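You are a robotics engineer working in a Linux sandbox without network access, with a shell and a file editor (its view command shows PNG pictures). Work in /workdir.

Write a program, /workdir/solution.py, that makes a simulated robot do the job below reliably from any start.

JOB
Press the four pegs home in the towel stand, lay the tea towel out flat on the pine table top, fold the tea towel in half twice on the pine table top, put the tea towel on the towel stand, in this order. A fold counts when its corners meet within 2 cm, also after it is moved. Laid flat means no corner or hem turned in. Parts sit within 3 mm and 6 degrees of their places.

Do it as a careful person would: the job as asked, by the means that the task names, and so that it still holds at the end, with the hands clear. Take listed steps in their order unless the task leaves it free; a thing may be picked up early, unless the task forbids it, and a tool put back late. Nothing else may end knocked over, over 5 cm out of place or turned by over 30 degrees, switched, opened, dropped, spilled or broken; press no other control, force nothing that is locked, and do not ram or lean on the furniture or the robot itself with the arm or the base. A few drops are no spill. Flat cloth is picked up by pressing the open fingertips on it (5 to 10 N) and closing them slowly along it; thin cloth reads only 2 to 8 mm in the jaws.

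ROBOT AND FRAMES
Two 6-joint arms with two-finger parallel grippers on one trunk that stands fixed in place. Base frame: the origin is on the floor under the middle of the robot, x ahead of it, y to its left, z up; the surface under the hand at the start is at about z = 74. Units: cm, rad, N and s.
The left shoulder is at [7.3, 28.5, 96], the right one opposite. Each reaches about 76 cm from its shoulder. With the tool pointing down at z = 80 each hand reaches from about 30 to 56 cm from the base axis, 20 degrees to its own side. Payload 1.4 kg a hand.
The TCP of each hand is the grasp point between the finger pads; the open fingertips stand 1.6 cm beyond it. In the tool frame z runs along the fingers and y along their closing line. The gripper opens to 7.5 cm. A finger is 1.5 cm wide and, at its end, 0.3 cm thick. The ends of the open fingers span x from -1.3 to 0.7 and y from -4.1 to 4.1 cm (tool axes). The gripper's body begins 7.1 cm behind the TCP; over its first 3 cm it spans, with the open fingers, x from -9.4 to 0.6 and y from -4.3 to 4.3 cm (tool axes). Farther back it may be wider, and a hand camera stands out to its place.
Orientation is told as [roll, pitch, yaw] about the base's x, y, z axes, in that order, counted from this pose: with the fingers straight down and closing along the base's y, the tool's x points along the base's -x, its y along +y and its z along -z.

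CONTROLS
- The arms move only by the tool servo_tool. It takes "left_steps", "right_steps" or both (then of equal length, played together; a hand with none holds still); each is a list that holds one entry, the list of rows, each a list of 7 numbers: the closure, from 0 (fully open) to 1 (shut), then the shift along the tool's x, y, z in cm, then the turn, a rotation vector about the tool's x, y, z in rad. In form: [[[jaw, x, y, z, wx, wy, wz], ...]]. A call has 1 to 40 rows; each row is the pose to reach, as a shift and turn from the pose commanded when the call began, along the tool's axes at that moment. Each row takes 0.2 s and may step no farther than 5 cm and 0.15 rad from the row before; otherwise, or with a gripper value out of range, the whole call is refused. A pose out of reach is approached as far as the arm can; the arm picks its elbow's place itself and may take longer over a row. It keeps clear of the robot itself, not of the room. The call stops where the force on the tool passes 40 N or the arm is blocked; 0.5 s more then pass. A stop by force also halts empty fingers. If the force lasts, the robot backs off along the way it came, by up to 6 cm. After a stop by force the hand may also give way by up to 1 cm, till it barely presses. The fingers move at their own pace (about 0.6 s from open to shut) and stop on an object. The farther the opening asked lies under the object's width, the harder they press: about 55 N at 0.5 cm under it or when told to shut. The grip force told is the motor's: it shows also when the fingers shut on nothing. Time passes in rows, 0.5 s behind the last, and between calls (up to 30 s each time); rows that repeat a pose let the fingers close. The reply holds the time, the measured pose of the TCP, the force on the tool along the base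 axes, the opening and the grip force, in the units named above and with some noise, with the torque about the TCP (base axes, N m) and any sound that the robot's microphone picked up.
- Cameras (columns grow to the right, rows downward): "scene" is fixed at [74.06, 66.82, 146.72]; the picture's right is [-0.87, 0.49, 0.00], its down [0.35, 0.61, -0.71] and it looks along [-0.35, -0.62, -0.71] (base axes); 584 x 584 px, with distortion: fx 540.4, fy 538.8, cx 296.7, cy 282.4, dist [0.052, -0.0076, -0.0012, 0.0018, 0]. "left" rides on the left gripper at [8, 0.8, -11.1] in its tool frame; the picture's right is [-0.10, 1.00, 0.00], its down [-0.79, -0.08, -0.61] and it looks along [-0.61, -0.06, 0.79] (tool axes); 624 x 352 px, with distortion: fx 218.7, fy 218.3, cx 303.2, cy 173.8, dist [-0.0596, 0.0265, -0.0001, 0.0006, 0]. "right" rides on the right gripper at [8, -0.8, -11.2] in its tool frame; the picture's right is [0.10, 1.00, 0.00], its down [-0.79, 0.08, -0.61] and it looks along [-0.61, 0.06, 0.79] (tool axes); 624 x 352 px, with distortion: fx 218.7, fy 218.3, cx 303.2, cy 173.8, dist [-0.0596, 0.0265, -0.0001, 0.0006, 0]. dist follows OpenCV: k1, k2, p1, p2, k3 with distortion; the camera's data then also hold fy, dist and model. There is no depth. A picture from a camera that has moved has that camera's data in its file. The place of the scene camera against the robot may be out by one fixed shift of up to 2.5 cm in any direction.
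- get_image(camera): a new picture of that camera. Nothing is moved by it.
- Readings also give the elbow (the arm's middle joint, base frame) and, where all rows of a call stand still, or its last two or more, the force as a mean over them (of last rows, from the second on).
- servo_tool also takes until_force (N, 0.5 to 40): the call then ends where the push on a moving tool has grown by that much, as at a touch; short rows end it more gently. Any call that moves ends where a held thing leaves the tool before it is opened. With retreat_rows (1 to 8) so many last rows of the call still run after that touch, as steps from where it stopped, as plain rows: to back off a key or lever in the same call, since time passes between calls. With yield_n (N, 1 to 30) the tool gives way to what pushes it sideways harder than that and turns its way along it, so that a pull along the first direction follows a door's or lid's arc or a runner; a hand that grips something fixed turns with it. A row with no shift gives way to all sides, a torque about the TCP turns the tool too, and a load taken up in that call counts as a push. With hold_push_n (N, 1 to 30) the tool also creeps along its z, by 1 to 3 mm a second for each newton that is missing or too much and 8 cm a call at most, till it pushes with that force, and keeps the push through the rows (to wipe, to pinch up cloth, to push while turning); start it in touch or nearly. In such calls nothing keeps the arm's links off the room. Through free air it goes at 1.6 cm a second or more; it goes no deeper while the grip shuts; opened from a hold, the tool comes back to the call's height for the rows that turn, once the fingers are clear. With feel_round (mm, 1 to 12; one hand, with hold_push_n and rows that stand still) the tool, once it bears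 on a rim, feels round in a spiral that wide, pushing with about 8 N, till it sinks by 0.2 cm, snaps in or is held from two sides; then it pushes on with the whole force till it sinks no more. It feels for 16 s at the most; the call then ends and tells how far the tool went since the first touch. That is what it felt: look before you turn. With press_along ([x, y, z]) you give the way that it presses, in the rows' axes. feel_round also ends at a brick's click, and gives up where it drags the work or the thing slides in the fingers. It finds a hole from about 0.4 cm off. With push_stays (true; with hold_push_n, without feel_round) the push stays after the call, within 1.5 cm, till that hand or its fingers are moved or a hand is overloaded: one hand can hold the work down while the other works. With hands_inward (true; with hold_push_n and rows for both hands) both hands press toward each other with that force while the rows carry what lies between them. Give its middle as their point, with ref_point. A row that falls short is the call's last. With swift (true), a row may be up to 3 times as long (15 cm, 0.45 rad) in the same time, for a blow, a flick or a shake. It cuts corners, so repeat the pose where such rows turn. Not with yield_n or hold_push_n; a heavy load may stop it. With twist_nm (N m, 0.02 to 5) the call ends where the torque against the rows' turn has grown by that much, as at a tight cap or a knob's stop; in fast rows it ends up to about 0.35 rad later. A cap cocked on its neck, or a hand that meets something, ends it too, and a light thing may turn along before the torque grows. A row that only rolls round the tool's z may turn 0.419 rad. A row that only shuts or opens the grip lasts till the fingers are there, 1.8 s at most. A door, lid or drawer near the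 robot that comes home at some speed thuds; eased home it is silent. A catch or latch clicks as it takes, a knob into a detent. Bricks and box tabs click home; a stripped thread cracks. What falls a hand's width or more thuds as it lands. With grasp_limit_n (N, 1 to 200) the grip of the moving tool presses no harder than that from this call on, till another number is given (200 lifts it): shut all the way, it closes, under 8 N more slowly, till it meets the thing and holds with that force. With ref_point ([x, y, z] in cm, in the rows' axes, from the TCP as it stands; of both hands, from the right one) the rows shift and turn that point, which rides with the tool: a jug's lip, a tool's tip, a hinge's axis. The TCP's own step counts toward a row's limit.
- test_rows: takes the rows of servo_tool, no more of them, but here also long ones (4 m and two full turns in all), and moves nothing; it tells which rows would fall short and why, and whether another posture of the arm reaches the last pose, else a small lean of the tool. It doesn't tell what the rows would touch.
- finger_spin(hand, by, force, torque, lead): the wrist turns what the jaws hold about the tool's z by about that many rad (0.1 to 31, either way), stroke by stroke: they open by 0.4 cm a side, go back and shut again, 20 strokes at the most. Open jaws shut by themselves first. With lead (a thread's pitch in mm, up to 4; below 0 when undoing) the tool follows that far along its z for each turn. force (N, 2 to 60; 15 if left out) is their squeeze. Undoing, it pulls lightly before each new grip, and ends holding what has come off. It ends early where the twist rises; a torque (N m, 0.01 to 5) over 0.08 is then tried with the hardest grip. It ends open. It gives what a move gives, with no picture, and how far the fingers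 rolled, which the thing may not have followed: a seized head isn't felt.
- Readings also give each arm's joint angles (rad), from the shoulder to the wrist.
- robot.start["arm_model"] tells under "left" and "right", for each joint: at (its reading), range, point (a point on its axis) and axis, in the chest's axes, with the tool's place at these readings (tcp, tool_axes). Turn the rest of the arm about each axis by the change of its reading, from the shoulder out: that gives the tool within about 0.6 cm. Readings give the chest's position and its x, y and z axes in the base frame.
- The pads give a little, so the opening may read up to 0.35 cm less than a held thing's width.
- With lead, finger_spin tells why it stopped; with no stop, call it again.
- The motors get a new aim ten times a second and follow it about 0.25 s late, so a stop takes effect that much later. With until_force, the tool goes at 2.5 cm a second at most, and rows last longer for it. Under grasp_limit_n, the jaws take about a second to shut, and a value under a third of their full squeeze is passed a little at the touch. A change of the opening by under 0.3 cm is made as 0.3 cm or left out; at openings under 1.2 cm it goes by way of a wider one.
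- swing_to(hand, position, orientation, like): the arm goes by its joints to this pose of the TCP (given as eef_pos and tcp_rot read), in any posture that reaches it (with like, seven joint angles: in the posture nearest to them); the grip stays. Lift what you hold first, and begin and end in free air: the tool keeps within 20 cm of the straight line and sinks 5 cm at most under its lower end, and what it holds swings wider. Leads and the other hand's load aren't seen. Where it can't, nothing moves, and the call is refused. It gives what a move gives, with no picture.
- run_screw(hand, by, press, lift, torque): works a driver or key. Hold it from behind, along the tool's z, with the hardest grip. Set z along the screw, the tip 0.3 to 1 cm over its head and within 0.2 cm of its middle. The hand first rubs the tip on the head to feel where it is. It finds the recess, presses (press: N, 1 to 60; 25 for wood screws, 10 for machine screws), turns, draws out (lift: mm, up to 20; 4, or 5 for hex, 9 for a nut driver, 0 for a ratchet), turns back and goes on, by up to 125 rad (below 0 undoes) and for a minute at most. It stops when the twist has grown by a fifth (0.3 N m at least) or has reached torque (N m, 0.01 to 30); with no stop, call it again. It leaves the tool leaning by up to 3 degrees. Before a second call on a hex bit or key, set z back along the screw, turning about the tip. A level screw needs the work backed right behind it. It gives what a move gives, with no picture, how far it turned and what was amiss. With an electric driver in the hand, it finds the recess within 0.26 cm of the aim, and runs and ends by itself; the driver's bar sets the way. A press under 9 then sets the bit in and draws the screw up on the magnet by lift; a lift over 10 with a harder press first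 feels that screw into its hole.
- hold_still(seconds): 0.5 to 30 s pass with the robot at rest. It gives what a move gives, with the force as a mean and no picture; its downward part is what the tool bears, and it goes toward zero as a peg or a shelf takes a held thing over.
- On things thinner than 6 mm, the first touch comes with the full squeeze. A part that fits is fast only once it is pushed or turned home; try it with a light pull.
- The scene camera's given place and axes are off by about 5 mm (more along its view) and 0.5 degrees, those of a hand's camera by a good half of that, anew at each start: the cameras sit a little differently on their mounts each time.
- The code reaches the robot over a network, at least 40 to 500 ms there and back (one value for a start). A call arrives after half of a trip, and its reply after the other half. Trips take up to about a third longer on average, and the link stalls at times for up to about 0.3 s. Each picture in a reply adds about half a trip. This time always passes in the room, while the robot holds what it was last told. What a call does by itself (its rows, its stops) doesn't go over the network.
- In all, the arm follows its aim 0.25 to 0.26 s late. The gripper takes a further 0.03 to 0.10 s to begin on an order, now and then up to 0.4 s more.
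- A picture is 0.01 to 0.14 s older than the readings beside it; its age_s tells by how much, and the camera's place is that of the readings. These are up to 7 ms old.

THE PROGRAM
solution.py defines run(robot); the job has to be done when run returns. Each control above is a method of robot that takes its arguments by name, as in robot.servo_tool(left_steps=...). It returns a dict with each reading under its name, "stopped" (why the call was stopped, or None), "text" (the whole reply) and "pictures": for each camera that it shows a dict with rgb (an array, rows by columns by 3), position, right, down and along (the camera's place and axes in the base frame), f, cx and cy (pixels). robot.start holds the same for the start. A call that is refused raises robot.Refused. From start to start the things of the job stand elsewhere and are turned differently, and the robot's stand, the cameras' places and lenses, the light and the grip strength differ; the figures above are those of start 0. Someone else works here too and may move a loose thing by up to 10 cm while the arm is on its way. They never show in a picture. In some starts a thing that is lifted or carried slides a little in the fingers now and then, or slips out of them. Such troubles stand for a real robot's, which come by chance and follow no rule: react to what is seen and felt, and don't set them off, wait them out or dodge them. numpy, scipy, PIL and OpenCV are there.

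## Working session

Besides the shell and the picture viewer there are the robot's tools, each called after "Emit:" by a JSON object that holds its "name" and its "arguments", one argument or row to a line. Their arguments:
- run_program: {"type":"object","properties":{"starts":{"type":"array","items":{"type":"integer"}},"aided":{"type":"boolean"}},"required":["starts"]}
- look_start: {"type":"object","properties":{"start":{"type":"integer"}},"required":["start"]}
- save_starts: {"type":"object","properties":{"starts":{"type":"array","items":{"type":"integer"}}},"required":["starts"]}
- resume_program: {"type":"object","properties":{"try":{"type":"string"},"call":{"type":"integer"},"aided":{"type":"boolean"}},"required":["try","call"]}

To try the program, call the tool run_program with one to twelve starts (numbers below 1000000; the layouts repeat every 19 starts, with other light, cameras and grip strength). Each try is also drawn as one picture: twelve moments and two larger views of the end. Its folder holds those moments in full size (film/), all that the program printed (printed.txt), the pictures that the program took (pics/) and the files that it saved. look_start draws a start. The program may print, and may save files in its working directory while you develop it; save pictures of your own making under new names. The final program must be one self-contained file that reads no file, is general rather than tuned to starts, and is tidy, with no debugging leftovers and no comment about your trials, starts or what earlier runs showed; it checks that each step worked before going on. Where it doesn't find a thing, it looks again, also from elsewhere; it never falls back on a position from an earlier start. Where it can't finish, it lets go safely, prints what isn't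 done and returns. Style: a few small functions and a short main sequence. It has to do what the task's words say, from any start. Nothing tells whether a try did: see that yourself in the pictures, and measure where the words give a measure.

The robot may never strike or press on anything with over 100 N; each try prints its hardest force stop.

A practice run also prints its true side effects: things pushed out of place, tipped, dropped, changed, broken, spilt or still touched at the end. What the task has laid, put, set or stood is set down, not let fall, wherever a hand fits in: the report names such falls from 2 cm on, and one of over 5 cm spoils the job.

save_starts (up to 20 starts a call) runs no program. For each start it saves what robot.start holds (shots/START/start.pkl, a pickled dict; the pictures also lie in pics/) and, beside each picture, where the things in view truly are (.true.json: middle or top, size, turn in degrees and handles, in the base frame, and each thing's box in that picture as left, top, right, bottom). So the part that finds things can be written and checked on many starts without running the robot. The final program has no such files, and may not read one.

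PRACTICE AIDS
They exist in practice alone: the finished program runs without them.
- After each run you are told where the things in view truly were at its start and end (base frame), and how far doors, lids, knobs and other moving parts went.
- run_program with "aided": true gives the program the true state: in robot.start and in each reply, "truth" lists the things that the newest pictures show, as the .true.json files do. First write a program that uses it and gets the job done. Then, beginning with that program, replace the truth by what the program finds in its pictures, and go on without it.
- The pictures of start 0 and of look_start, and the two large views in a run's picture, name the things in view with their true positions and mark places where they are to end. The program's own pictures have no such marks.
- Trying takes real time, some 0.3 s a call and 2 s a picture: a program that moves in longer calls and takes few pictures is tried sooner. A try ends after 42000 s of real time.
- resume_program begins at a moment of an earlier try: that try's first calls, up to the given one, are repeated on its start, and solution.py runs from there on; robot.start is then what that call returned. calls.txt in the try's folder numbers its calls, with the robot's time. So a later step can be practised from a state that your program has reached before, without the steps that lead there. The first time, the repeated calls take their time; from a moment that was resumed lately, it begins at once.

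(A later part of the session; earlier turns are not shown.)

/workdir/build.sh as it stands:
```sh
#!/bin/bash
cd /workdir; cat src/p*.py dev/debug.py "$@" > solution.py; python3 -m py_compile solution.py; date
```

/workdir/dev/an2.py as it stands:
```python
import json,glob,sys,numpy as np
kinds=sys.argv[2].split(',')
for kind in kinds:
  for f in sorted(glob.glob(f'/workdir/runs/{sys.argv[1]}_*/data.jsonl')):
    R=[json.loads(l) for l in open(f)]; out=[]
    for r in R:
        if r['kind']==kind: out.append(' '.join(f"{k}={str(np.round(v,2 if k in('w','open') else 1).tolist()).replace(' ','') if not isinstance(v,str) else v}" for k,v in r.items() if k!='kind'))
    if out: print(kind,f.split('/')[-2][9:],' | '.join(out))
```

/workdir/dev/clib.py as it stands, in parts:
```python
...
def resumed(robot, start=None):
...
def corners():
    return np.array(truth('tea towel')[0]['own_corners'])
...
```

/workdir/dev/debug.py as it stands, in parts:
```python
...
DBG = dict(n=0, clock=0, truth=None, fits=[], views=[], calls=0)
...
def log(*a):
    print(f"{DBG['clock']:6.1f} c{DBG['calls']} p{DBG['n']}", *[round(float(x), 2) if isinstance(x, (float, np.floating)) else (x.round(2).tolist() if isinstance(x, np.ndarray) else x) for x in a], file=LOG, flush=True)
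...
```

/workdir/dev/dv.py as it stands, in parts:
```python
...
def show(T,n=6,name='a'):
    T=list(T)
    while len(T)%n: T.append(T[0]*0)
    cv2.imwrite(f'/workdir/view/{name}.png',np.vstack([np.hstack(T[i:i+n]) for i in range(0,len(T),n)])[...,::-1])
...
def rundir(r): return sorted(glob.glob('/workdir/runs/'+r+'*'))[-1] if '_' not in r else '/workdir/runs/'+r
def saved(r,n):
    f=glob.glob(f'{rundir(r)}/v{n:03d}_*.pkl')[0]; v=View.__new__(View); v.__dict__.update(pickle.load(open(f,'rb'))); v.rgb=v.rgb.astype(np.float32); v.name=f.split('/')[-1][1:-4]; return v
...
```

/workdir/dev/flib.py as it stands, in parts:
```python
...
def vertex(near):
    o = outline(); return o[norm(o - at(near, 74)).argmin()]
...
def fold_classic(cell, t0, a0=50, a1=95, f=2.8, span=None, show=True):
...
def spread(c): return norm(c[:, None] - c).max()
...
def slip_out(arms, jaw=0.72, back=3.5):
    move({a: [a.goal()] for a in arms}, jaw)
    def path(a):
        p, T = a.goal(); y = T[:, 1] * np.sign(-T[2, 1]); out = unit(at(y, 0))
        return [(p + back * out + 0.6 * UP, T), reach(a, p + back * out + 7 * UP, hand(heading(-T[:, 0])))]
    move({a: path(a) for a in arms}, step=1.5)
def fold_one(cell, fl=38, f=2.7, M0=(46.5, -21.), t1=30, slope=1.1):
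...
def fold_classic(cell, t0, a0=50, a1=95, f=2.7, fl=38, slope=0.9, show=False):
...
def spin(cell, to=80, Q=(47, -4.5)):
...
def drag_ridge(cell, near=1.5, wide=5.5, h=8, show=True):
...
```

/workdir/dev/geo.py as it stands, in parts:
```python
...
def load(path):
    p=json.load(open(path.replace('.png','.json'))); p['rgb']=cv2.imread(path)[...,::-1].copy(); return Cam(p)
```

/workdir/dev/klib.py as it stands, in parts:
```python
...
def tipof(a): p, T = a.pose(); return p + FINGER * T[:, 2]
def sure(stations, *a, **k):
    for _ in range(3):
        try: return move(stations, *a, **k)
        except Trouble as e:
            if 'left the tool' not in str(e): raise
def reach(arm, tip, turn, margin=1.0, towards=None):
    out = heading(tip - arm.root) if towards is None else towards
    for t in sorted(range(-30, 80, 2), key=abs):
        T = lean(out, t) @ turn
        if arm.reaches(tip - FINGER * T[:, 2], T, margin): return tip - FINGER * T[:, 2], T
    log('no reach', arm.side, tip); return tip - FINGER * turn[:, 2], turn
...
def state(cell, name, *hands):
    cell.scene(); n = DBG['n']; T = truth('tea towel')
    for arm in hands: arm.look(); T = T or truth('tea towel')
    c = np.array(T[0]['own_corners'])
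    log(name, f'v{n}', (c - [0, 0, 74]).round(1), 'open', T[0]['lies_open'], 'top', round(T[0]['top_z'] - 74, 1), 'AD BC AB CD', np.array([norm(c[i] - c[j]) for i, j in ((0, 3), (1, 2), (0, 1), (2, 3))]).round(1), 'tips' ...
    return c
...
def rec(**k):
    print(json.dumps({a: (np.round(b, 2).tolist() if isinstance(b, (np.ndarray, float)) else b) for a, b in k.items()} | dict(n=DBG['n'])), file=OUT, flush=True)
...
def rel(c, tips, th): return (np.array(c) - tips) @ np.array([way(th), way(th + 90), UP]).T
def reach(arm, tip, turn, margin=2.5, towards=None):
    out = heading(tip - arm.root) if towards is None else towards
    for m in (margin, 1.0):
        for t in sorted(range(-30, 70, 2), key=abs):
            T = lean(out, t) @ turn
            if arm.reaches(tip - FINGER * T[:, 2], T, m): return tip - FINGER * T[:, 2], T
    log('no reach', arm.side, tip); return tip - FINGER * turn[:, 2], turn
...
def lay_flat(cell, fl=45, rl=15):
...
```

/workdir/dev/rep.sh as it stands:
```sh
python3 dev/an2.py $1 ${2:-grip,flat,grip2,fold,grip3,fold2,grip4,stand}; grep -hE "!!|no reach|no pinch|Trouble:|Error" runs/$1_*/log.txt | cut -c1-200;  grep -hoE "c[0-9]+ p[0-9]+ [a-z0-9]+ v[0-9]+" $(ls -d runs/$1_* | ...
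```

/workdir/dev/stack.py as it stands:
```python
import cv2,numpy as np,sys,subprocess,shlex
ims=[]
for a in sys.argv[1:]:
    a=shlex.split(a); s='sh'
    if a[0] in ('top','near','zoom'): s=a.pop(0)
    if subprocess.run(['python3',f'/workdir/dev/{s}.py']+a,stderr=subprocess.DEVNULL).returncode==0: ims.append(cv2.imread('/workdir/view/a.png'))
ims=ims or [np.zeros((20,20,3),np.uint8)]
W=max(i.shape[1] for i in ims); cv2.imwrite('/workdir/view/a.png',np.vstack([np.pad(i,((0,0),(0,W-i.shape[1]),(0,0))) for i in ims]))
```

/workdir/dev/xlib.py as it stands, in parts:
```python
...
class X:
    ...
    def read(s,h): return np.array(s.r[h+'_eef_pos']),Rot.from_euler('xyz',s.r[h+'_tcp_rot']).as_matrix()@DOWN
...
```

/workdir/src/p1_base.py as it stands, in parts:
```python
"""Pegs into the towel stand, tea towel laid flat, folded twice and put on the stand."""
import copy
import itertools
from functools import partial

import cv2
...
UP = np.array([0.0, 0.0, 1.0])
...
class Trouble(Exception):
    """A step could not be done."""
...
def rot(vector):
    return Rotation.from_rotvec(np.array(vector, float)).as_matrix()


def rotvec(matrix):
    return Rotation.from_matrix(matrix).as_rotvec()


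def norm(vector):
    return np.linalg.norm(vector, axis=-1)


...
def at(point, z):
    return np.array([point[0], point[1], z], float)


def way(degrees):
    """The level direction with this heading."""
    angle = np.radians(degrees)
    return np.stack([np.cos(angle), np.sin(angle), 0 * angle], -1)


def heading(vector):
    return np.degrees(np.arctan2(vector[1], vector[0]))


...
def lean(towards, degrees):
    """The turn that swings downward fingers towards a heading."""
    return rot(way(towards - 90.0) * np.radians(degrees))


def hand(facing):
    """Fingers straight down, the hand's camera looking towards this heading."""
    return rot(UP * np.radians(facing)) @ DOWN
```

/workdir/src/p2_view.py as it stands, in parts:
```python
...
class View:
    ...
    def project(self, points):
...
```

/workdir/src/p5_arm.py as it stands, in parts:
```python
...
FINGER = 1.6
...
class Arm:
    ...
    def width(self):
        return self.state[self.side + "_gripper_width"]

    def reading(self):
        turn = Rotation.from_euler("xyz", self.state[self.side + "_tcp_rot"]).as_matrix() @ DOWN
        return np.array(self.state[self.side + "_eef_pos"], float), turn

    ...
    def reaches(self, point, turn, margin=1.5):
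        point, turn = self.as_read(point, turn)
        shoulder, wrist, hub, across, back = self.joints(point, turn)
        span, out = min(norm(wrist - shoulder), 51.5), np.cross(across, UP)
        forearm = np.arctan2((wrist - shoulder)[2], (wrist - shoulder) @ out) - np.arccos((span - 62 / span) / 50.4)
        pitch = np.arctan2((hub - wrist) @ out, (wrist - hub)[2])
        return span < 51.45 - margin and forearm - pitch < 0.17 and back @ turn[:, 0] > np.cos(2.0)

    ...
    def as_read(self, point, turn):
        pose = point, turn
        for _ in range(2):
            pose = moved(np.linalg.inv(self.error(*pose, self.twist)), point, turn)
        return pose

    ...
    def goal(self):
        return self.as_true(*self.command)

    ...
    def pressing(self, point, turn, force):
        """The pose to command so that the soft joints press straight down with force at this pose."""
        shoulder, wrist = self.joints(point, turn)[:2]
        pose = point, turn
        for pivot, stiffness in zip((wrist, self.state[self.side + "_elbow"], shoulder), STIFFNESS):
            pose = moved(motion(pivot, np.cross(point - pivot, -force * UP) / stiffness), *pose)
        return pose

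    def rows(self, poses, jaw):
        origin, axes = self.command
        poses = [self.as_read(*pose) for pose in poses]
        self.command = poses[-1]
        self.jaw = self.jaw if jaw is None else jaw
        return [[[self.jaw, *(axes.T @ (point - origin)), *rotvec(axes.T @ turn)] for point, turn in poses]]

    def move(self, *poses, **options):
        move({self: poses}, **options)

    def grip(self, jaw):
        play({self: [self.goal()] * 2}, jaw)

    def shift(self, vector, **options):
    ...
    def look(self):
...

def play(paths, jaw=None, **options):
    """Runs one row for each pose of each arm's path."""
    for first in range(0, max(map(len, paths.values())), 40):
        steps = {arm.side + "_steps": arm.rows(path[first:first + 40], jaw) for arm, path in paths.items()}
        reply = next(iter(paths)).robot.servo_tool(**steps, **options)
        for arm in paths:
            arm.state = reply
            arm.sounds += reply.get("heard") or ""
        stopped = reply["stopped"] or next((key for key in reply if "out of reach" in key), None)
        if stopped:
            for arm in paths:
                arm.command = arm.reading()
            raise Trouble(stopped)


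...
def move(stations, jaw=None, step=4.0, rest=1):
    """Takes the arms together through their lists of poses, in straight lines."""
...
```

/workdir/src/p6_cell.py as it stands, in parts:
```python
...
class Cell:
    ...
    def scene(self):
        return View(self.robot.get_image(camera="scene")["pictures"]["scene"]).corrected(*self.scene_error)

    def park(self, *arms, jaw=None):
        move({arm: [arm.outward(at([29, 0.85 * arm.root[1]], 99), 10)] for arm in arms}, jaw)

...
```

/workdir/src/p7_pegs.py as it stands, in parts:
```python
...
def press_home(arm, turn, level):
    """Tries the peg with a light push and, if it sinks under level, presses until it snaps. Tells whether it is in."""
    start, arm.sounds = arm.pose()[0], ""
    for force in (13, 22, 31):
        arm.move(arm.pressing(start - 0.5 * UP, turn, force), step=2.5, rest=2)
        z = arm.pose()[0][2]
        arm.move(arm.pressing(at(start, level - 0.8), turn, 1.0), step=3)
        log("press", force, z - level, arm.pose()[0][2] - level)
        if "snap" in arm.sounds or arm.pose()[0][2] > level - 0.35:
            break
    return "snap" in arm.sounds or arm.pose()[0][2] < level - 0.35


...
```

View /workdir/view/a.png

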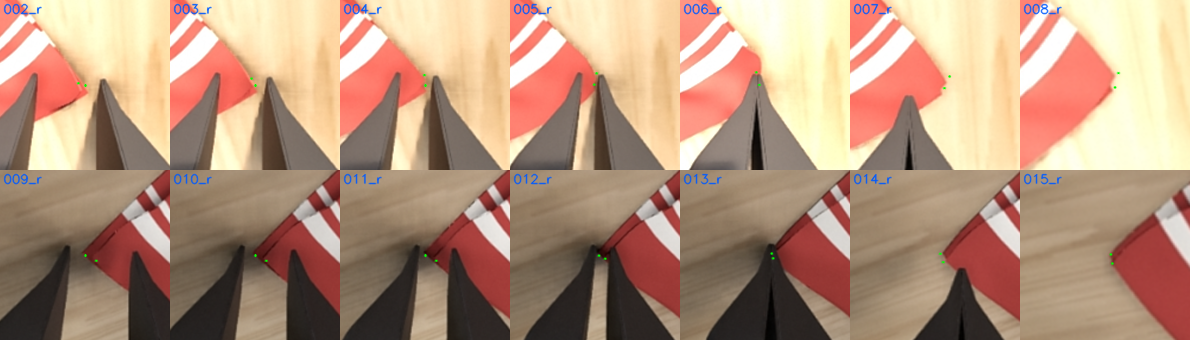

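```bash
cd /workdir
cat >> dev/flib.py <<'EOF'
def scoop(arm, vtx, w, facing, inset=2.7, gap=0.6, b0=6, b1=6, shift=1.0, force=7, tilt=0, rows=4):
    opening = inset + gap; mid = at(vtx, 74) + (inset - gap) / 2 * way(w) - 0.3 * way(facing)
    def pose(s, z):
        T = lean(w, b0 + (b1 - b0) * s) @ lean(facing, tilt) @ hand(facing); return mid + s * shift * way(w) + z * UP - FINGER * T[:, 2], T
    arm.move(pose(0, 5), pose(0, 2.5), jaw=1 - opening / 7.5)
    arm.move(pose(0, 0.7), arm.pressing(*pose(0, -0.2), force), step=1.5); land = tipof(arm) - mid
    ss = [*np.linspace(0, 1, rows + 1)[1:], 1]; j0 = arm.jaw
    R_ = arm.rows([arm.pressing(*pose(s, -0.2), force) for s in ss], 1.0)
    for r, s in zip(R_[0], ss): r[0] = j0 + (1 - j0) * s
    arm.state = r = arm.robot.servo_tool(**{arm.side + '_steps': R_})
    if r['stopped']:
        arm.command = arm.reading(); sure({arm: [arm.pressing(*pose(1, -0.2), force)]}, rest=2)
    sure({arm: [pose(1, 3)]}, step=2); return land
EOF
cat > dev/k11.py <<'EOF'
VAR = [dict(b0=7, b1=7, shift=1.5), dict(b0=5, b1=10, shift=0.7), dict(b0=9, b1=9, shift=2.2, force=5), dict(b0=4, b1=4, shift=1.5), dict(b0=6, b1=6, shift=0)]
def experiment(robot):
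    cell = resumed(robot, 0); L, R = cell.left, cell.right
    cell.scene(); c = corners(); t0 = heading(c[2] - c[3]); cell.park(L)
    for idx, w, f, order in (([0, 3], t0 + 45, t0 + 135, VAR), ([1, 2], t0 + 135, t0 + 45, VAR[::-1])):
        for var in order:
            c = corners(); R.move(reach(R, at(c[idx[1]], 84), hand(f)))
            land = scoop(R, c[idx[1]], w, f, **var); R.look(); up = rel(corners()[idx], tipof(R), w); width = R.width(); n = DBG['n']
            p, T = R.goal(); R.move((p - 1.4 * UP + 1.0 * way(w), lean(w, 20) @ T)); slip_out([R]); R.look(); c = corners()
            log(idx, *var.values(), f'v{n} w', width, 'land', rel(land, 0, w).round(1), 'up', up.round(1), 'after', rel(c[idx[0]], c[idx[1]], w).round(1), (c[idx[1], 2] - 74).round(1))
EOF
./build.sh dev/clib.py dev/klib.py dev/flib.py dev/k11.py
```

```text
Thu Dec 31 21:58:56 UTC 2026
```

Emit:
{"name": "resume_program", "arguments": {
  "try": "040_start0",
  "call": 220,
  "aided": true
}}

```text
start 0: the program ran to its end; ended at 477 s after 105 calls; force stops 0; side effects: none; picture: runs/045_start0/film.png
truly, at the start (base frame, cm): towel stand middle [47.8, 27.0, 74.8], turned -93.0 degrees; pine peg middle [35.9, -19.9, 77.4], turned -88.0 degrees; pine peg middle [36.2, -25.0, 77.4], turned -88.0 degrees; pine peg middle [36.4, -30.2, 77.4], turned -88.0 degrees; pine peg middle [36.6, -35.4, 77.4], turned -88.0 degrees; tea towel middle [58.4, -30.1, 75.2], its own corners [[44.1, -16.2, 74.1], [46.0, -40.5, 74.1], [71.2, -42.8, 74.1], [70.9, -19.5, 74.1]], 48% lying open; pine table top top [69.5, 40.0, 74.0], turned -90.0 degrees; towel stand top [47.8, 27.0, 75.7], turned -93.0 degrees; peg tray middle [36.3, -27.6, 74.6], turned -88.0 degrees
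truly, at the end (base frame, cm): towel stand middle [47.9, 27.0, 74.8], turned -94.0 degrees; pine peg middle [59.3, 14.1, 77.5], turned -38.0 degrees; pine peg middle [34.9, 15.6, 77.5], turned -42.0 degrees; pine peg middle [60.8, 38.5, 77.5], turned 0.0 degrees; pine peg middle [36.4, 40.0, 77.5], turned 28.0 degrees; tea towel middle [52.7, -20.2, 74.2], its own corners [[36.9, -9.8, 74.5], [51.8, -38.4, 74.3], [51.6, -38.6, 74.1], [39.5, -9.7, 74.1]], 52% lying open; pine table top top [69.5, 40.0, 74.0], turned -90.0 degrees; towel stand top [47.9, 27.0, 75.7], turned -94.0 degrees; peg tray middle [36.3, -27.7, 74.6], turned -88.0 degrees
real s 259
```

```bash
cd /workdir && cut -c12-220 runs/045_start0/log.txt | head -22;  python3 dev/stack.py "045 2,4,6,8,10,12,14,16,18,20 120 tip"
```

```text
p3 [0, 3] 7 7 1.5 v2 w 0.21 land [-0.0, -0.3, 0.3] up [[-0.2, -0.5, 1.0], [-0.1, 0.8, 0.3]] after [0.9, -1.4, 0.9] 0.2
p5 [0, 3] 5 10 0.7 v4 w 0.25 land [0.0, -0.4, 0.2] up [[-0.2, -1.1, 1.2], [-0.0, 0.9, -0.2]] after [-0.8, -1.1, 2.0] 0.1
p5   !! servo_tool None stopped in row 4 (right hand): the held thing left the tool; the commanded pose is now the measured one
p7 [0, 3] 9 9 2.2 5 v6 w 0.03 land [0.1, -0.2, 0.6] up [[-4.2, -0.6, -2.6], [-2.1, 0.6, -2.8]] after [-2.1, -1.0, 0.3] 0.1
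p7   !! servo_tool None stopped in row 4 (right hand): the held thing left the tool; the commanded pose is now the measured one
p9 [0, 3] 4 4 1.5 v8 w 0.0 land [-0.2, 0.0, 0.3] up [[-4.6, -0.9, -2.5], [-2.3, 0.3, -2.7]] after [-2.5, -1.0, 0.2] 0.1
p11 [0, 3] 6 6 0 v10 w 0.0 land [-0.1, 0.1, 0.5] up [[-3.1, -0.6, -2.2], [-0.8, 0.4, -2.5]] after [-2.3, -1.1, 0.3] 0.1
p13 [1, 2] 6 6 0 v12 w 0.15 land [-0.1, 0.2, 0.1] up [[-0.2, -0.6, 0.7], [-1.8, -0.3, -2.3]] after [0.0, 0.0, 0.1] 0.2
p15 [1, 2] 4 4 1.5 v14 w 0.27 land [-0.1, 0.1, 0.1] up [[-0.4, -0.2, 2.0], [-0.3, -0.5, 0.6]] after [-0.2, 0.2, 0.5] 0.1
p17 [1, 2] 9 9 2.2 5 v16 w 0.17 land [-0.0, 0.1, 0.2] up [[-0.3, -0.5, 1.0], [-3.2, -0.2, -2.4]] after [0.1, 0.0, 0.2] 0.3
p19 [1, 2] 5 10 0.7 v18 w 0.25 land [0.0, 0.2, 0.1] up [[-0.2, -0.5, 0.7], [-0.2, -0.5, 0.8]] after [0.2, -0.1, 0.2] 0.1
 p21 [1, 2] 7 7 1.5 v20 w 0.22 land [-0.0, 0.1, 0.1] up [[-0.1, -0.7, 0.5], [-0.1, -0.6, 0.4]] after [0.2, -0.1, 0.2] 0.1
```

View /workdir/view/a.png

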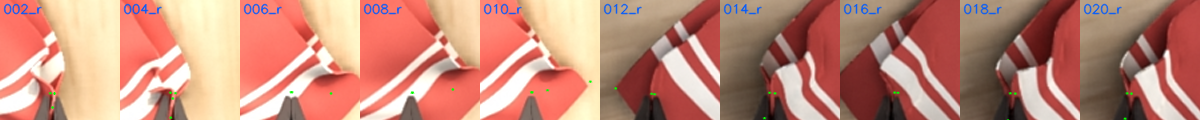

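```bash
cd /workdir && cat > dev/k12.py <<'EOF'
def experiment(robot):
    cell = resumed(robot, 0); L, R = cell.left, cell.right
    P = np.array([38., -6, 94])
    move({L: [(P + [0, 22, 6], lean(-90, 30) @ hand(-90))], R: [(P, lean(90, 25) @ hand(0))]}, 0.0)
    for d in (12, 9, 6):
        try: L.move((P + [0, d, -1.5], lean(-90, 50) @ hand(-90))); L.look()
        except Trouble as e: log(e); break
    pickle.dump(R.pose(), open('R.pk', 'wb')); log(R.pose()[0], R.width())
EOF
./build.sh dev/clib.py dev/klib.py dev/flib.py dev/k12.py
```

```text
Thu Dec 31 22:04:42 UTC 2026
```

Emit:
{"name": "resume_program", "arguments": {
  "try": "040_start0",
  "call": 220,
  "aided": true
}}

```text
start 0: the program ran to its end; ended at 327 s after 8 calls; force stops 0; side effects: none; picture: runs/046_start0/film.png
truly, at the start (base frame, cm): towel stand middle [47.8, 27.0, 74.8], turned -93.0 degrees; pine peg middle [35.9, -19.9, 77.4], turned -88.0 degrees; pine peg middle [36.2, -25.0, 77.4], turned -88.0 degrees; pine peg middle [36.4, -30.2, 77.4], turned -88.0 degrees; pine peg middle [36.6, -35.4, 77.4], turned -88.0 degrees; tea towel middle [58.4, -30.1, 75.2], its own corners [[44.1, -16.2, 74.1], [46.0, -40.5, 74.1], [71.2, -42.8, 74.1], [70.9, -19.5, 74.1]], 48% lying open; pine table top top [69.5, 40.0, 74.0], turned -90.0 degrees; towel stand top [47.8, 27.0, 75.7], turned -93.0 degrees; peg tray middle [36.3, -27.6, 74.6], turned -88.0 degrees
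truly, at the end (base frame, cm): towel stand middle [47.9, 27.0, 74.8], turned -94.0 degrees; pine peg middle [59.3, 14.1, 77.5], turned -38.0 degrees; pine peg middle [34.9, 15.6, 77.5], turned -42.0 degrees; pine peg middle [60.8, 38.5, 77.5], turned 0.0 degrees; pine peg middle [36.4, 40.0, 77.5], turned 28.0 degrees; tea towel middle [54.5, -17.6, 74.2], its own corners [[38.1, -8.0, 75.4], [54.8, -36.4, 74.4], [54.4, -36.9, 74.1], [37.9, -7.2, 74.1]], 53% lying open; pine table top top [69.5, 40.0, 74.0], turned -90.0 degrees; towel stand top [47.9, 27.0, 75.7], turned -94.0 degrees; peg tray middle [36.3, -27.7, 74.6], turned -88.0 degrees
real s 6
```

```bash
cd /workdir && cut -c12-220 runs/046_start0/log.txt | head; cat > dev/t20.py <<'EOF'
exec(open('/workdir/dev/dv.py').read())
p,T=pickle.load(open(rundir('046')+'/R.pk','rb')); v=saved('046',len(glob.glob(rundir('046')+'/v*.pkl')))
out=[]
for s in (1,-1):
    xs=np.linspace(-5,4,450); zs=np.linspace(-4,3,350); g=p+xs[None,:,None]*T[:,0]+zs[:,None,None]*T[:,2]+s*3.9*T[:,1]
    uv=v.project(g).astype(np.float32); o=cv2.remap(v.rgb.astype(np.uint8),uv[...,0],uv[...,1],cv2.INTER_CUBIC)
    for x in (-1.3,0,0.7): cv2.circle(o,(int((x+5)*50),int(5.6*50)),2,(0,255,0),-1)
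    out.append(o)
show(out,2)
EOF
python3 dev/t20.py
```

```text
3 [38.02, -6.13, 94.24] 7.5
```

View /workdir/view/a.png

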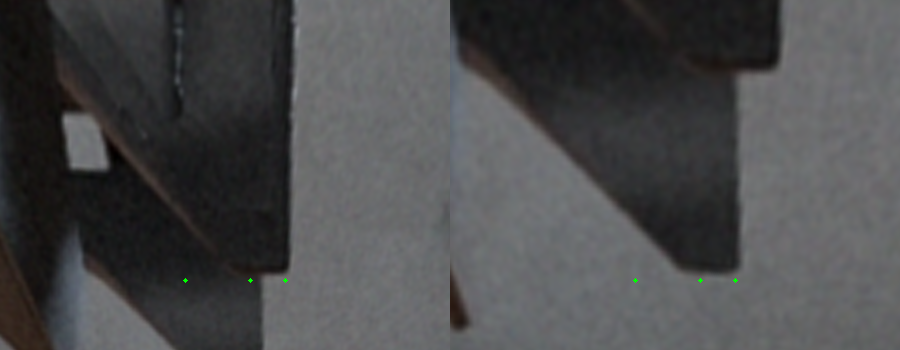

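```bash
cd /workdir
python3 - <<'EOF'
s=open('/workdir/dev/flib.py').read()
s=s.replace("tilt=0, rows=4):","tilt=0, rows=4, x=0.17, spy=None):").replace("way(w) - 0.3 * way(facing)","way(w) + x * way(facing)")
s=s.replace("    arm.move(pose(0, 5), pose(0, 2.5), jaw=1 - opening / 7.5)\n","    arm.move(pose(0, 5), pose(0, 2.5), pose(0, 1.5), jaw=1 - opening / 7.5)\n    aim = mid; mid = mid - at(tipof(arm) - mid, 0) * 0.8\n")
s=s.replace("land = tipof(arm) - mid\n","land = tipof(arm) - aim\n")
open('/workdir/dev/flib.py','w').write(s)
EOF
cat > dev/k11.py <<'EOF'
VAR = [dict(b0=6, b1=6, shift=0), dict(b0=5, b1=9, shift=1.0), dict(b0=9, b1=9, shift=1.5), dict(b0=3, b1=3, shift=1.0), dict(b0=5, b1=9, shift=1.0, x=-0.6), dict(b0=5, b1=9, shift=1.0, x=0.95),
       dict(b0=7, b1=11, shift=1.5), dict(b0=3, b1=7, shift=1.0), dict(b0=1, b1=5, shift=1.0), dict(b0=5, b1=9, shift=1.0, force=12), dict(b0=5, b1=9, shift=1.0, force=4), dict(b0=5, b1=9, shift=1.0, rows=8)]
def experiment(robot):
    cell = resumed(robot, 0); L, R = cell.left, cell.right
    cell.scene(); c = corners(); t0 = heading(c[2] - c[3]); cell.park(L)
    for idx, w, f, order in (([0, 3], t0 + 45, t0 + 135, VAR[1:2]), ([1, 2], t0 + 135, t0 + 45, VAR)):
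        for var in order:
            c = corners(); R.move(reach(R, at(c[idx[1]], 84), hand(f))); z0 = c[idx, 2] - 74
            land = scoop(R, c[idx[1]], w, f, **var); R.look(); up = rel(corners()[idx], tipof(R), w); width = R.width(); n = DBG['n']
            p, T = R.goal(); R.move((p - 1.4 * UP + 0.5 * way(w), lean(w, 20) @ T)); slip_out([R]); R.look(); c = corners()
            log(idx[0], str(var).replace("'", '').replace(' ', ''), 'z0', z0.round(1), 'w', width, 'land', rel(land, 0, w).round(1), 'up', up.round(1), 'after', rel(c[idx[0]], c[idx[1]], w).round(1), (c[idx[1], 2] - 74).round(1))
EOF
./build.sh dev/clib.py dev/klib.py dev/flib.py dev/k11.py
```

```text
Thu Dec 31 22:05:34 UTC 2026
```

Emit:
{"name": "resume_program", "arguments": {
  "try": "040_start0",
  "call": 220,
  "aided": true
}}

```text
start 0: the program ran to its end; ended at 416 s after 65 calls; force stops 0; side effects: none; picture: runs/047_start0/film.png
truly, at the start (base frame, cm): towel stand middle [47.8, 27.0, 74.8], turned -93.0 degrees; pine peg middle [35.9, -19.9, 77.4], turned -88.0 degrees; pine peg middle [36.2, -25.0, 77.4], turned -88.0 degrees; pine peg middle [36.4, -30.2, 77.4], turned -88.0 degrees; pine peg middle [36.6, -35.4, 77.4], turned -88.0 degrees; tea towel middle [58.4, -30.1, 75.2], its own corners [[44.1, -16.2, 74.1], [46.0, -40.5, 74.1], [71.2, -42.8, 74.1], [70.9, -19.5, 74.1]], 48% lying open; pine table top top [69.5, 40.0, 74.0], turned -90.0 degrees; towel stand top [47.8, 27.0, 75.7], turned -93.0 degrees; peg tray middle [36.3, -27.6, 74.6], turned -88.0 degrees
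truly, at the end (base frame, cm): towel stand middle [47.9, 27.0, 74.8], turned -94.0 degrees; pine peg middle [59.3, 14.1, 77.5], turned -38.0 degrees; pine peg middle [34.9, 15.6, 77.5], turned -42.0 degrees; pine peg middle [60.8, 38.5, 77.5], turned 0.0 degrees; pine peg middle [36.4, 40.0, 77.5], turned 28.0 degrees; tea towel middle [53.3, -21.9, 74.2], its own corners [[37.3, -11.5, 74.8], [52.8, -40.6, 74.4], [52.4, -40.3, 74.1], [38.1, -10.3, 74.1]], 52% lying open; pine table top top [69.5, 40.0, 74.0], turned -90.0 degrees; towel stand top [47.9, 27.0, 75.7], turned -94.0 degrees; peg tray middle [36.3, -27.7, 74.6], turned -88.0 degrees
<run_path>.Trouble: right hand out of reach, approached as far as the arm can
real s 186
```

```bash
cd /workdir && cut -c12-240 runs/047_start0/log.txt | tr -d ' ' | head -22
```

```text
p30{b0:5,b1:9,shift:1.0}z0[1.4,0.1]w0.17land[-0.3,-0.3,0.2]up[[-0.2,-0.1,0.8],[-2.6,-0.2,-2.8]]after[0.4,-0.8,2.3]0.1
p51{b0:6,b1:6,shift:0}z0[0.4,0.1]w0.15land[-0.3,0.3,0.1]up[[-0.3,-0.1,0.6],[-1.8,0.3,-3.2]]after[-0.2,-0.2,0.2]0.1
p71{b0:5,b1:9,shift:1.0}z0[0.3,0.1]w0.25land[-0.2,0.3,0.1]up[[-0.4,-0.8,1.2],[-0.2,-0.2,0.4]]after[0.0,-0.7,0.3]0.1
p91{b0:9,b1:9,shift:1.5}z0[0.4,0.1]w0.18land[-0.2,0.6,0.2]up[[-0.4,-0.9,1.0],[-2.7,-0.1,-2.4]]after[0.0,-0.4,0.2]0.2
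p111{b0:3,b1:3,shift:1.0}z0[0.4,0.2]w0.25land[-0.3,0.3,0.1]up[[-0.3,-1.1,1.3],[-0.2,-0.3,0.3]]after[-0.0,-0.9,0.5]0.1
p131{b0:5,b1:9,shift:1.0,x:-0.6}z0[0.6,0.1]w0.2land[-0.3,0.6,0.1]up[[-0.4,-2.2,1.5],[-0.4,-1.3,0.5]]after[-0.2,-0.5,0.3]0.1
p13!!righthandoutofreach,approachedasfarasthearmcanrow2(row2:joint4atitsend(1isattheshoulder);shortby0.4cmand0.017rad)
p13Traceback(mostrecentcalllast):
ution.py",line708,inrun
mentif'experiment'inglobals()else_run)(Spy(robot))
~~~~~~~~~~~~~~~~~~~~~~~~~~~~~~~~~~~~~~~~~~~~^^^^^^^^^^^^
ution.py",line1114,inexperiment
scoop(R,c[idx[1]],w,f,**var);R.look();up=rel(corners()[idx],tipof(R),w);width=R.width();n=DBG['n']
ution.py",line1096,inscoop
e(pose(0,5),pose(0,2.5),pose(0,1.5),jaw=1-opening/7.5)
~^^^^^^^^^^^^^^^^^^^^^^^^^^^^^^^^^^^^^^^^^^^^^^^^^^^^^^^^^^^^^^^
ution.py",line374,inmove
elf:poses},**options)
^^^^^^^^^^^^^^^^^^^^^^^
ution.py",line431,inmove
rm:path[1:]+path[-1:]*restforarm,pathinpaths.items()},jaw)
^^^^^^^^^^^^^^^^^^^^^^^^^^^^^^^^^^^^^^^^^^^^^^^^^^^^^^^^^^^^^^^^^^^^^
```

```bash
cd /workdir
python3 - <<'EOF'
s=open('/workdir/src/p5_arm.py').read()
i=s.index('def play(')
s=s[:i]+'''def play(paths, jaws=None, **options):
    """Runs one row for each pose of each arm's path, with the jaws listed for it. Gives the rows left, and why."""
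    count = max(map(len, paths.values()))
    for first in range(0, count, 40):
        steps = {arm.side + "_steps": arm.rows(path[first:first + 40], (jaws or {}).get(arm, [])[first:])
                 for arm, path in paths.items()}
        reply = next(iter(paths)).robot.servo_tool(**steps, **options)
        for arm in paths:
            arm.state = reply
            arm.sounds += reply.get("heard") or ""
        why = reply["stopped"] or next((f"{key}: {reply[key]}" for key in reply if "out of reach" in key), None)
        if why:
            for arm in paths:
                arm.command = arm.reading()
            row = re.search(r"row (\\d+)", why)
            return max(count - first - int(row[1] if row else 1), 1), why
    return 0, None


def between(first, last, share):
    return first[0] + share * (last[0] - first[0]), first[1] @ rot(share * rotvec(first[1].T @ last[1]))


def move(stations, jaw=None, step=4.0, rest=1, patience=3):
    """Takes the arms together through their lists of poses, in straight lines; goes on after a harmless stop."""
    paths = {arm: [arm.goal()] for arm in stations}
    for poses in zip(*stations.values()):
        legs = [(path[-1], pose) for path, pose in zip(paths.values(), poses)]
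        count = 1 + int(max(max(norm(b[0] - a[0]) / step, norm(rotvec(a[1].T @ b[1])) / 0.13) for a, b in legs))
        for path, leg in zip(paths.values(), legs):
            path += [between(*leg, (i + 1) / count) for i in range(count)]
    left, why = play({arm: path[1:] + path[-1:] * rest for arm, path in paths.items()},
                     None if jaw is None else {arm: [jaw] for arm in paths})
    if why and max(norm(arm.goal()[0] - path[-1][0]) for arm, path in paths.items()) + 2 * ("reach" not in why) > 1:
        patience -= 1 if "reach" in why or "left the tool" in why else 2
        if patience < 0:
            raise Trouble(why)
        move({arm: path[-max(left - rest, 1):] for arm, path in paths.items()}, None, step + 0.1, rest, patience)
'''
s=s.replace('''    def rows(self, poses, jaw):
        origin, axes = self.command
        poses = [self.as_read(*pose) for pose in poses]
        self.command = poses[-1]
        self.jaw = self.jaw if jaw is None else jaw
        return [[[self.jaw, *(axes.T @ (point - origin)), *rotvec(axes.T @ turn)] for point, turn in poses]]
''','''    def rows(self, poses, jaws):
        (origin, axes), rows = self.command, []
        for k, pose in enumerate(poses):
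            point, turn = self.command = self.as_read(*pose)
            self.jaw = jaws[k] if k < len(jaws) else self.jaw
            rows.append([self.jaw, *(axes.T @ (point - origin)), *rotvec(axes.T @ turn)])
        return [rows]
''')
s=s.replace("        play({self: [self.goal()] * 2}, jaw)\n","        self.move(self.goal(), jaw=jaw)\n")
open('/workdir/src/p5_arm.py','w').write(s)
s=open('/workdir/src/p1_base.py').read()
s=s.replace("import itertools\n","import itertools\nimport re\n"); open('/workdir/src/p1_base.py','w').write(s)
s=open('/workdir/src/p7_pegs.py').read()
s=s.replace('''        arm.move(arm.pressing(start - 0.5 * UP, turn, force), step=2.5, rest=2)
''','''        with contextlib.suppress(Trouble):
            arm.move(arm.pressing(start - 0.5 * UP, turn, force), step=2.5, rest=2, patience=0)
''')
open('/workdir/src/p7_pegs.py','w').write(s)
s=open('/workdir/src/p1_base.py').read()
s=s.replace("import copy\n","import contextlib\nimport copy\n"); open('/workdir/src/p1_base.py','w').write(s)
EOF
cat > dev/glib.py <<'EOF'
def scoop2(specs, force=8, rows=4):
    """specs: arm -> dict(vtx,w,facing,inset,gap,bias,shift,least)"""
    P = {}
    for a, s in specs.items():
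        ins, gap = s.get('inset', 2.7), s.get('gap', 0.7); w, f = s['w'], s['facing']; mid = at(s['vtx'], 74) + (ins - gap) / 2 * way(w)
        for t in sorted(range(-20, 42, 2), key=abs):
            T = lean(w, s.get('bias', 3)) @ lean(f, t) @ hand(f); x = np.interp(t, [-8, 0, 8], [-0.3, 0.17, 0.65]); p = mid - FINGER * T[:, 2] - x * T[:, 0]
            if a.reaches(p + 3 * UP, T, 1.5) and a.reaches(p, T, 1.5): break
        P[a] = [p, T, s.get('shift', 0) * way(w)]; a.jaw = 1 - (ins + gap) / 7.5; s['tilt'] = t
    move({a: [(p + 5 * UP, T), (p + 2.5 * UP, T), (p + 1.5 * UP, T)] for a, (p, T, _) in P.items()}); aim = {a: P[a][0] for a in P}
    for a in P: P[a][0] = P[a][0] - 0.6 * at(a.pose()[0] - P[a][0], 0)
    move({a: [(p + 0.7 * UP, T), a.pressing(p - 0.25 * UP, T, force)] for a, (p, T, _) in P.items()}, step=1.5)
    land = [rel(a.pose()[0], aim[a], specs[a]['w']).round(1) for a in P]; ss = np.array([*np.linspace(0, 1, rows + 1)[1:], 1])
    left, why = play({a: [a.pressing(p + s * d - 0.25 * UP, T, force) for s in ss] for a, (p, T, d) in P.items()}, {a: list(a.jaw + (1 - a.jaw) * ss) for a in P})
    if why: move({a: [a.pressing(p + d - 0.25 * UP, T, force)] for a, (p, T, d) in P.items()}, rest=2)
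    move({a: [(p + d + 3 * UP, T)] for a, (p, T, d) in P.items()}, step=2)
    log('scoop', [a.width() for a in P], 'tilt', [specs[a]['tilt'] for a in P], 'land', *land)
def iron(arm, vtx, w, facing, thick=0.4, wide=6.5):
    b = np.degrees(np.arcsin((thick + 0.1) / 2.2)); T = lean(w, b) @ hand(facing); out = at(vtx, 74) - 1.3 * way(w)
    for t in range(0, 40, 2):
        T = lean(w, b) @ lean(facing, t) @ hand(facing)
        if arm.reaches(out + 3 * way(w) + 4 * UP, T, 1.5): break
    y = T[:, 1] * np.sign(T[:, 1] @ way(w)); x = np.interp(t, [0, 8], [0.17, 0.65])
    def pose(o, z): return out + o / 2 * y + z * UP - FINGER * T[:, 2] - x * T[:, 0], T
    arm.move(pose(wide, 6), pose(wide, 2.5), jaw=1 - wide / 7.5); arm.move(pose(wide, 0.7), arm.pressing(*pose(wide, -0.2), 5), step=1.5)
    os = [*np.linspace(wide, 1.6, 6)[1:], 1.6]
    play({arm: [arm.pressing(*pose(o, -0.2), 5) for o in os]}, {arm: [1 - o / 7.5 for o in os]})
    arm.move(pose(1.6, 6), step=2)
def grip_end(cell, a0=50, var={}):
    L, R = cell.left, cell.right
    cell.scene(); c = corners(); t0 = heading(c[2] - c[3]); end = c[3] + 19.6 * way(t0 + 90); w = way(t0 + 45)
    move({L: [reach(L, at(end, 90) + 8 * way(90), hand(t0 + a0))], R: [reach(R, np.array([42, -24, 88.]), hand(t0 + 135))]})
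    if var.get('iron'):
        R.move(reach(R, at(c[3], 86), hand(t0 + 135))); before = c[0] - c[3]; iron(R, c[3] + w * min(0, (c[0] - c[3]) @ w), t0 + 45, t0 + 135); R.look(); c = corners(); rec(kind='iron', before=rel(before, 0, t0 + 45), after=rel(c[0], c[3], t0 + 45))
    for k in range(4):
        c = corners(); p = c[3] + w * min(0, (c[0] - c[3]) @ w + 0.4); pre = rel(c[0], c[3], t0 + 45); R.move(reach(R, at(p, 84), hand(t0 + 135)))
        scoop2({R: dict(vtx=p, w=t0 + 45, facing=t0 + 135, inset=var.get('inset', 2.8) + 0.3 * k, bias=var.get('bias', 3), shift=var.get('shift', 0.7))})
        R.look(); c = corners(); r = rel(c[[0, 3]], tipof(R), t0 + 45); rec(kind='pair', pre=pre, w=R.width(), rel=r)
        if r[:, 2].min() > -1.8: break
        p, T = R.goal(); R.move((p - 1.4 * UP, lean(t0 + 45, 25) @ T)); slip_out([R]); R.look()
    else: raise Trouble('no pair')
    p, T = R.goal(); R.move((p - 1.5 * UP, lean(t0 + 135, 12) @ T))
    for k in range(3):
        cell.scene(); v = vertex(end); L.move(reach(L, at(v, 84), lean(t0 - 90, 10) @ hand(t0 + a0)))
        scoop2({L: dict(vtx=v, w=t0 + a0 - 90, facing=t0 + a0, inset=3.2 + 0.3 * k, gap=1.0)})
        if L.width() > 0.06: break
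    state(cell, 'gripped'); rec(kind='grip3', k=k, w=L.width())
    return t0
def smooth(cell, t):
    R = cell.right; c = corners(); w = way(t + 135); p = c[1:3].mean(0); p = p + w * min(0, (c @ w).min() - p @ w)
    R.move(reach(R, at(p, 84), hand(t + 45))); iron(R, p, t + 135, t + 45, 0.8); R.look(); cell.park(R); c = state(cell, 'smoothed')
    rec(kind='smooth', miss=rel(c, c[1:3].mean(0), t), worst=spread(c))
def rub(arm, poses, force=5):
    p, T = poses[0]
    arm.move(reach(arm, at(p, 84), T, 1.5), (p + 4 * UP, T), jaw=0.0)
    arm.move((p + 1.2 * UP, T), arm.pressing(p + 0.2 * UP, T, force), step=1.2)
    arm.move(*[arm.pressing(p + 0.2 * UP, T, force) for p, T in poses[1:]], step=1.0)
    p, T = poses[-1]; arm.move((p + 3 * UP, T), reach(arm, at(p, 84), T, 1.5), step=2)
def chain(cell, var):
    log(var); rec(kind='var', **var)
    lay_flat(cell); fold_one(cell, slope=var.get('slope', 1.0)); t0 = grip_end(cell, var=var); t = fold_classic(cell, t0); smooth(cell, t); spin(cell); drag_ridge(cell, show=False)
EOF
cat > dev/k9.py <<'EOF'
def experiment(robot):
    cell = resumed(robot, 0); var = dict(iron=1)
    t0 = grip_end(cell, var=var); t = fold_classic(cell, t0); smooth(cell, t); spin(cell); drag_ridge(cell)
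EOF
./build.sh dev/clib.py dev/klib.py dev/flib.py dev/glib.py dev/k9.py
```

```text
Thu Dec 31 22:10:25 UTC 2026
```

Emit:
{"name": "resume_program", "arguments": {
  "try": "040_start0",
  "call": 220,
  "aided": true
}}

```text
start 0: the program ran to its end; ended at 479 s after 87 calls; force stops 0; side effects: none; picture: runs/048_start0/film.png
truly, at the start (base frame, cm): towel stand middle [47.8, 27.0, 74.8], turned -93.0 degrees; pine peg middle [35.9, -19.9, 77.4], turned -88.0 degrees; pine peg middle [36.2, -25.0, 77.4], turned -88.0 degrees; pine peg middle [36.4, -30.2, 77.4], turned -88.0 degrees; pine peg middle [36.6, -35.4, 77.4], turned -88.0 degrees; tea towel middle [58.4, -30.1, 75.2], its own corners [[44.1, -16.2, 74.1], [46.0, -40.5, 74.1], [71.2, -42.8, 74.1], [70.9, -19.5, 74.1]], 48% lying open; pine table top top [69.5, 40.0, 74.0], turned -90.0 degrees; towel stand top [47.8, 27.0, 75.7], turned -93.0 degrees; peg tray middle [36.3, -27.6, 74.6], turned -88.0 degrees
truly, at the end (base frame, cm): towel stand middle [47.9, 27.0, 74.8], turned -94.0 degrees; pine peg middle [59.4, 14.1, 77.5], turned -39.0 degrees; pine peg middle [34.9, 15.6, 77.5], turned -42.0 degrees; pine peg middle [60.8, 38.5, 77.5], turned 0.0 degrees; pine peg middle [36.4, 40.0, 77.5], turned 28.0 degrees; tea towel middle [48.8, 18.3, 76.9], its own corners [[55.7, 12.4, 74.4], [57.7, 10.2, 74.2], [58.4, 9.9, 74.5], [47.5, 38.6, 76.1]], 33% lying open; pine table top top [69.5, 40.0, 74.0], turned -90.0 degrees; towel stand top [47.9, 27.0, 75.7], turned -94.0 degrees; peg tray middle [36.3, -27.7, 74.6], turned -88.0 degrees
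real s 378
```

```bash
cd /workdir && bash dev/rep.sh 048 iron,pair,grip3,fold2,smooth,spin,grip4,stand; grep scoop runs/048_start0/log.txt
```

```text
iron 0 before=[0.4,-0.7,1.3] after=[-0.1,-0.8,0.6] n=2
pair 0 pre=[-0.1,-0.8,0.6] w=0.17 rel=[[-0.0,0.2,1.2],[-2.7,-0.0,-2.8]] n=3 | pre=[-0.4,-0.9,0.1] w=0.22 rel=[[-0.1,-1.6,1.5],[-0.0,0.0,0.2]] n=5
grip3 0 k=0 w=0.2 n=7
fold2 0 t=-19.5 S=[56.6,-13.6] span=15.2 drag=[[0.1,-0.5],[-0.2,-0.5]] rel=[[3.3,-3.6,-2.7],[3.5,-1.4,-1.9]] miss=[[1.7,-1.0,-0.1],[-0.0,0.3,0.1],[0.0,-0.3,-0.1],[1.9,1.2,0.7]] worst=2.6 n=14
smooth 0 miss=[[1.8,-1.0,-0.1],[-0.0,0.3,0.1],[0.0,-0.3,-0.1],[1.8,1.2,0.7]] worst=2.5 n=17
spin 0 turn=152.8 got=65.1 P=[45.3,-5.0] before=2.5 after=4.1 n=19
grip4 0 n_try=0 w=0.25 rel=[[7.7,-0.2,-3.1],[5.0,-0.6,-2.9],[5.3,-0.6,-3.1],[2.4,2.0,-1.1]] n=22
stand 0 before=[[1.8,-0.3,-0.2],[-0.5,-0.9,0.0],[0.1,-1.2,-0.2],[-1.3,2.4,0.2]] miss=[[-5.3,-1.2,-0.4],[-7.4,-3.4,-0.6],[-7.6,-4.1,-0.3],[20.3,8.8,1.3]] flop=[-16.6,-7.4,-2.4] worst=30.7 centre=[0.9,-8.7,2.9] n=27
c33 gripped v7;c35 back v8;c39 near v9;c47 folded2 v12;c49 parked v15;c57 smoothed v17;c62 slid v18;c68 spun v19;c76 gripped v21;c78 gate v23;c80 half v24;c82 there v25;c87 stand v27; 340.5 c14 p2 scoop [0.17] tilt [0] land [-0.2, -0.4, 0.2]
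 354.7 c24 p4 scoop [0.22] tilt [0] land [-0.2, -0.4, 0.2]
 370.2 c32 p6 scoop [0.2] tilt [18] land [-0.2, -0.6, 0.2]
```

```bash
cd /workdir && python3 dev/stack.py "top 048 15,17,19,21 250 30,75,-30,15" "048 3,5,11,14,16,22 190 table"
```

```text
(no output)
```

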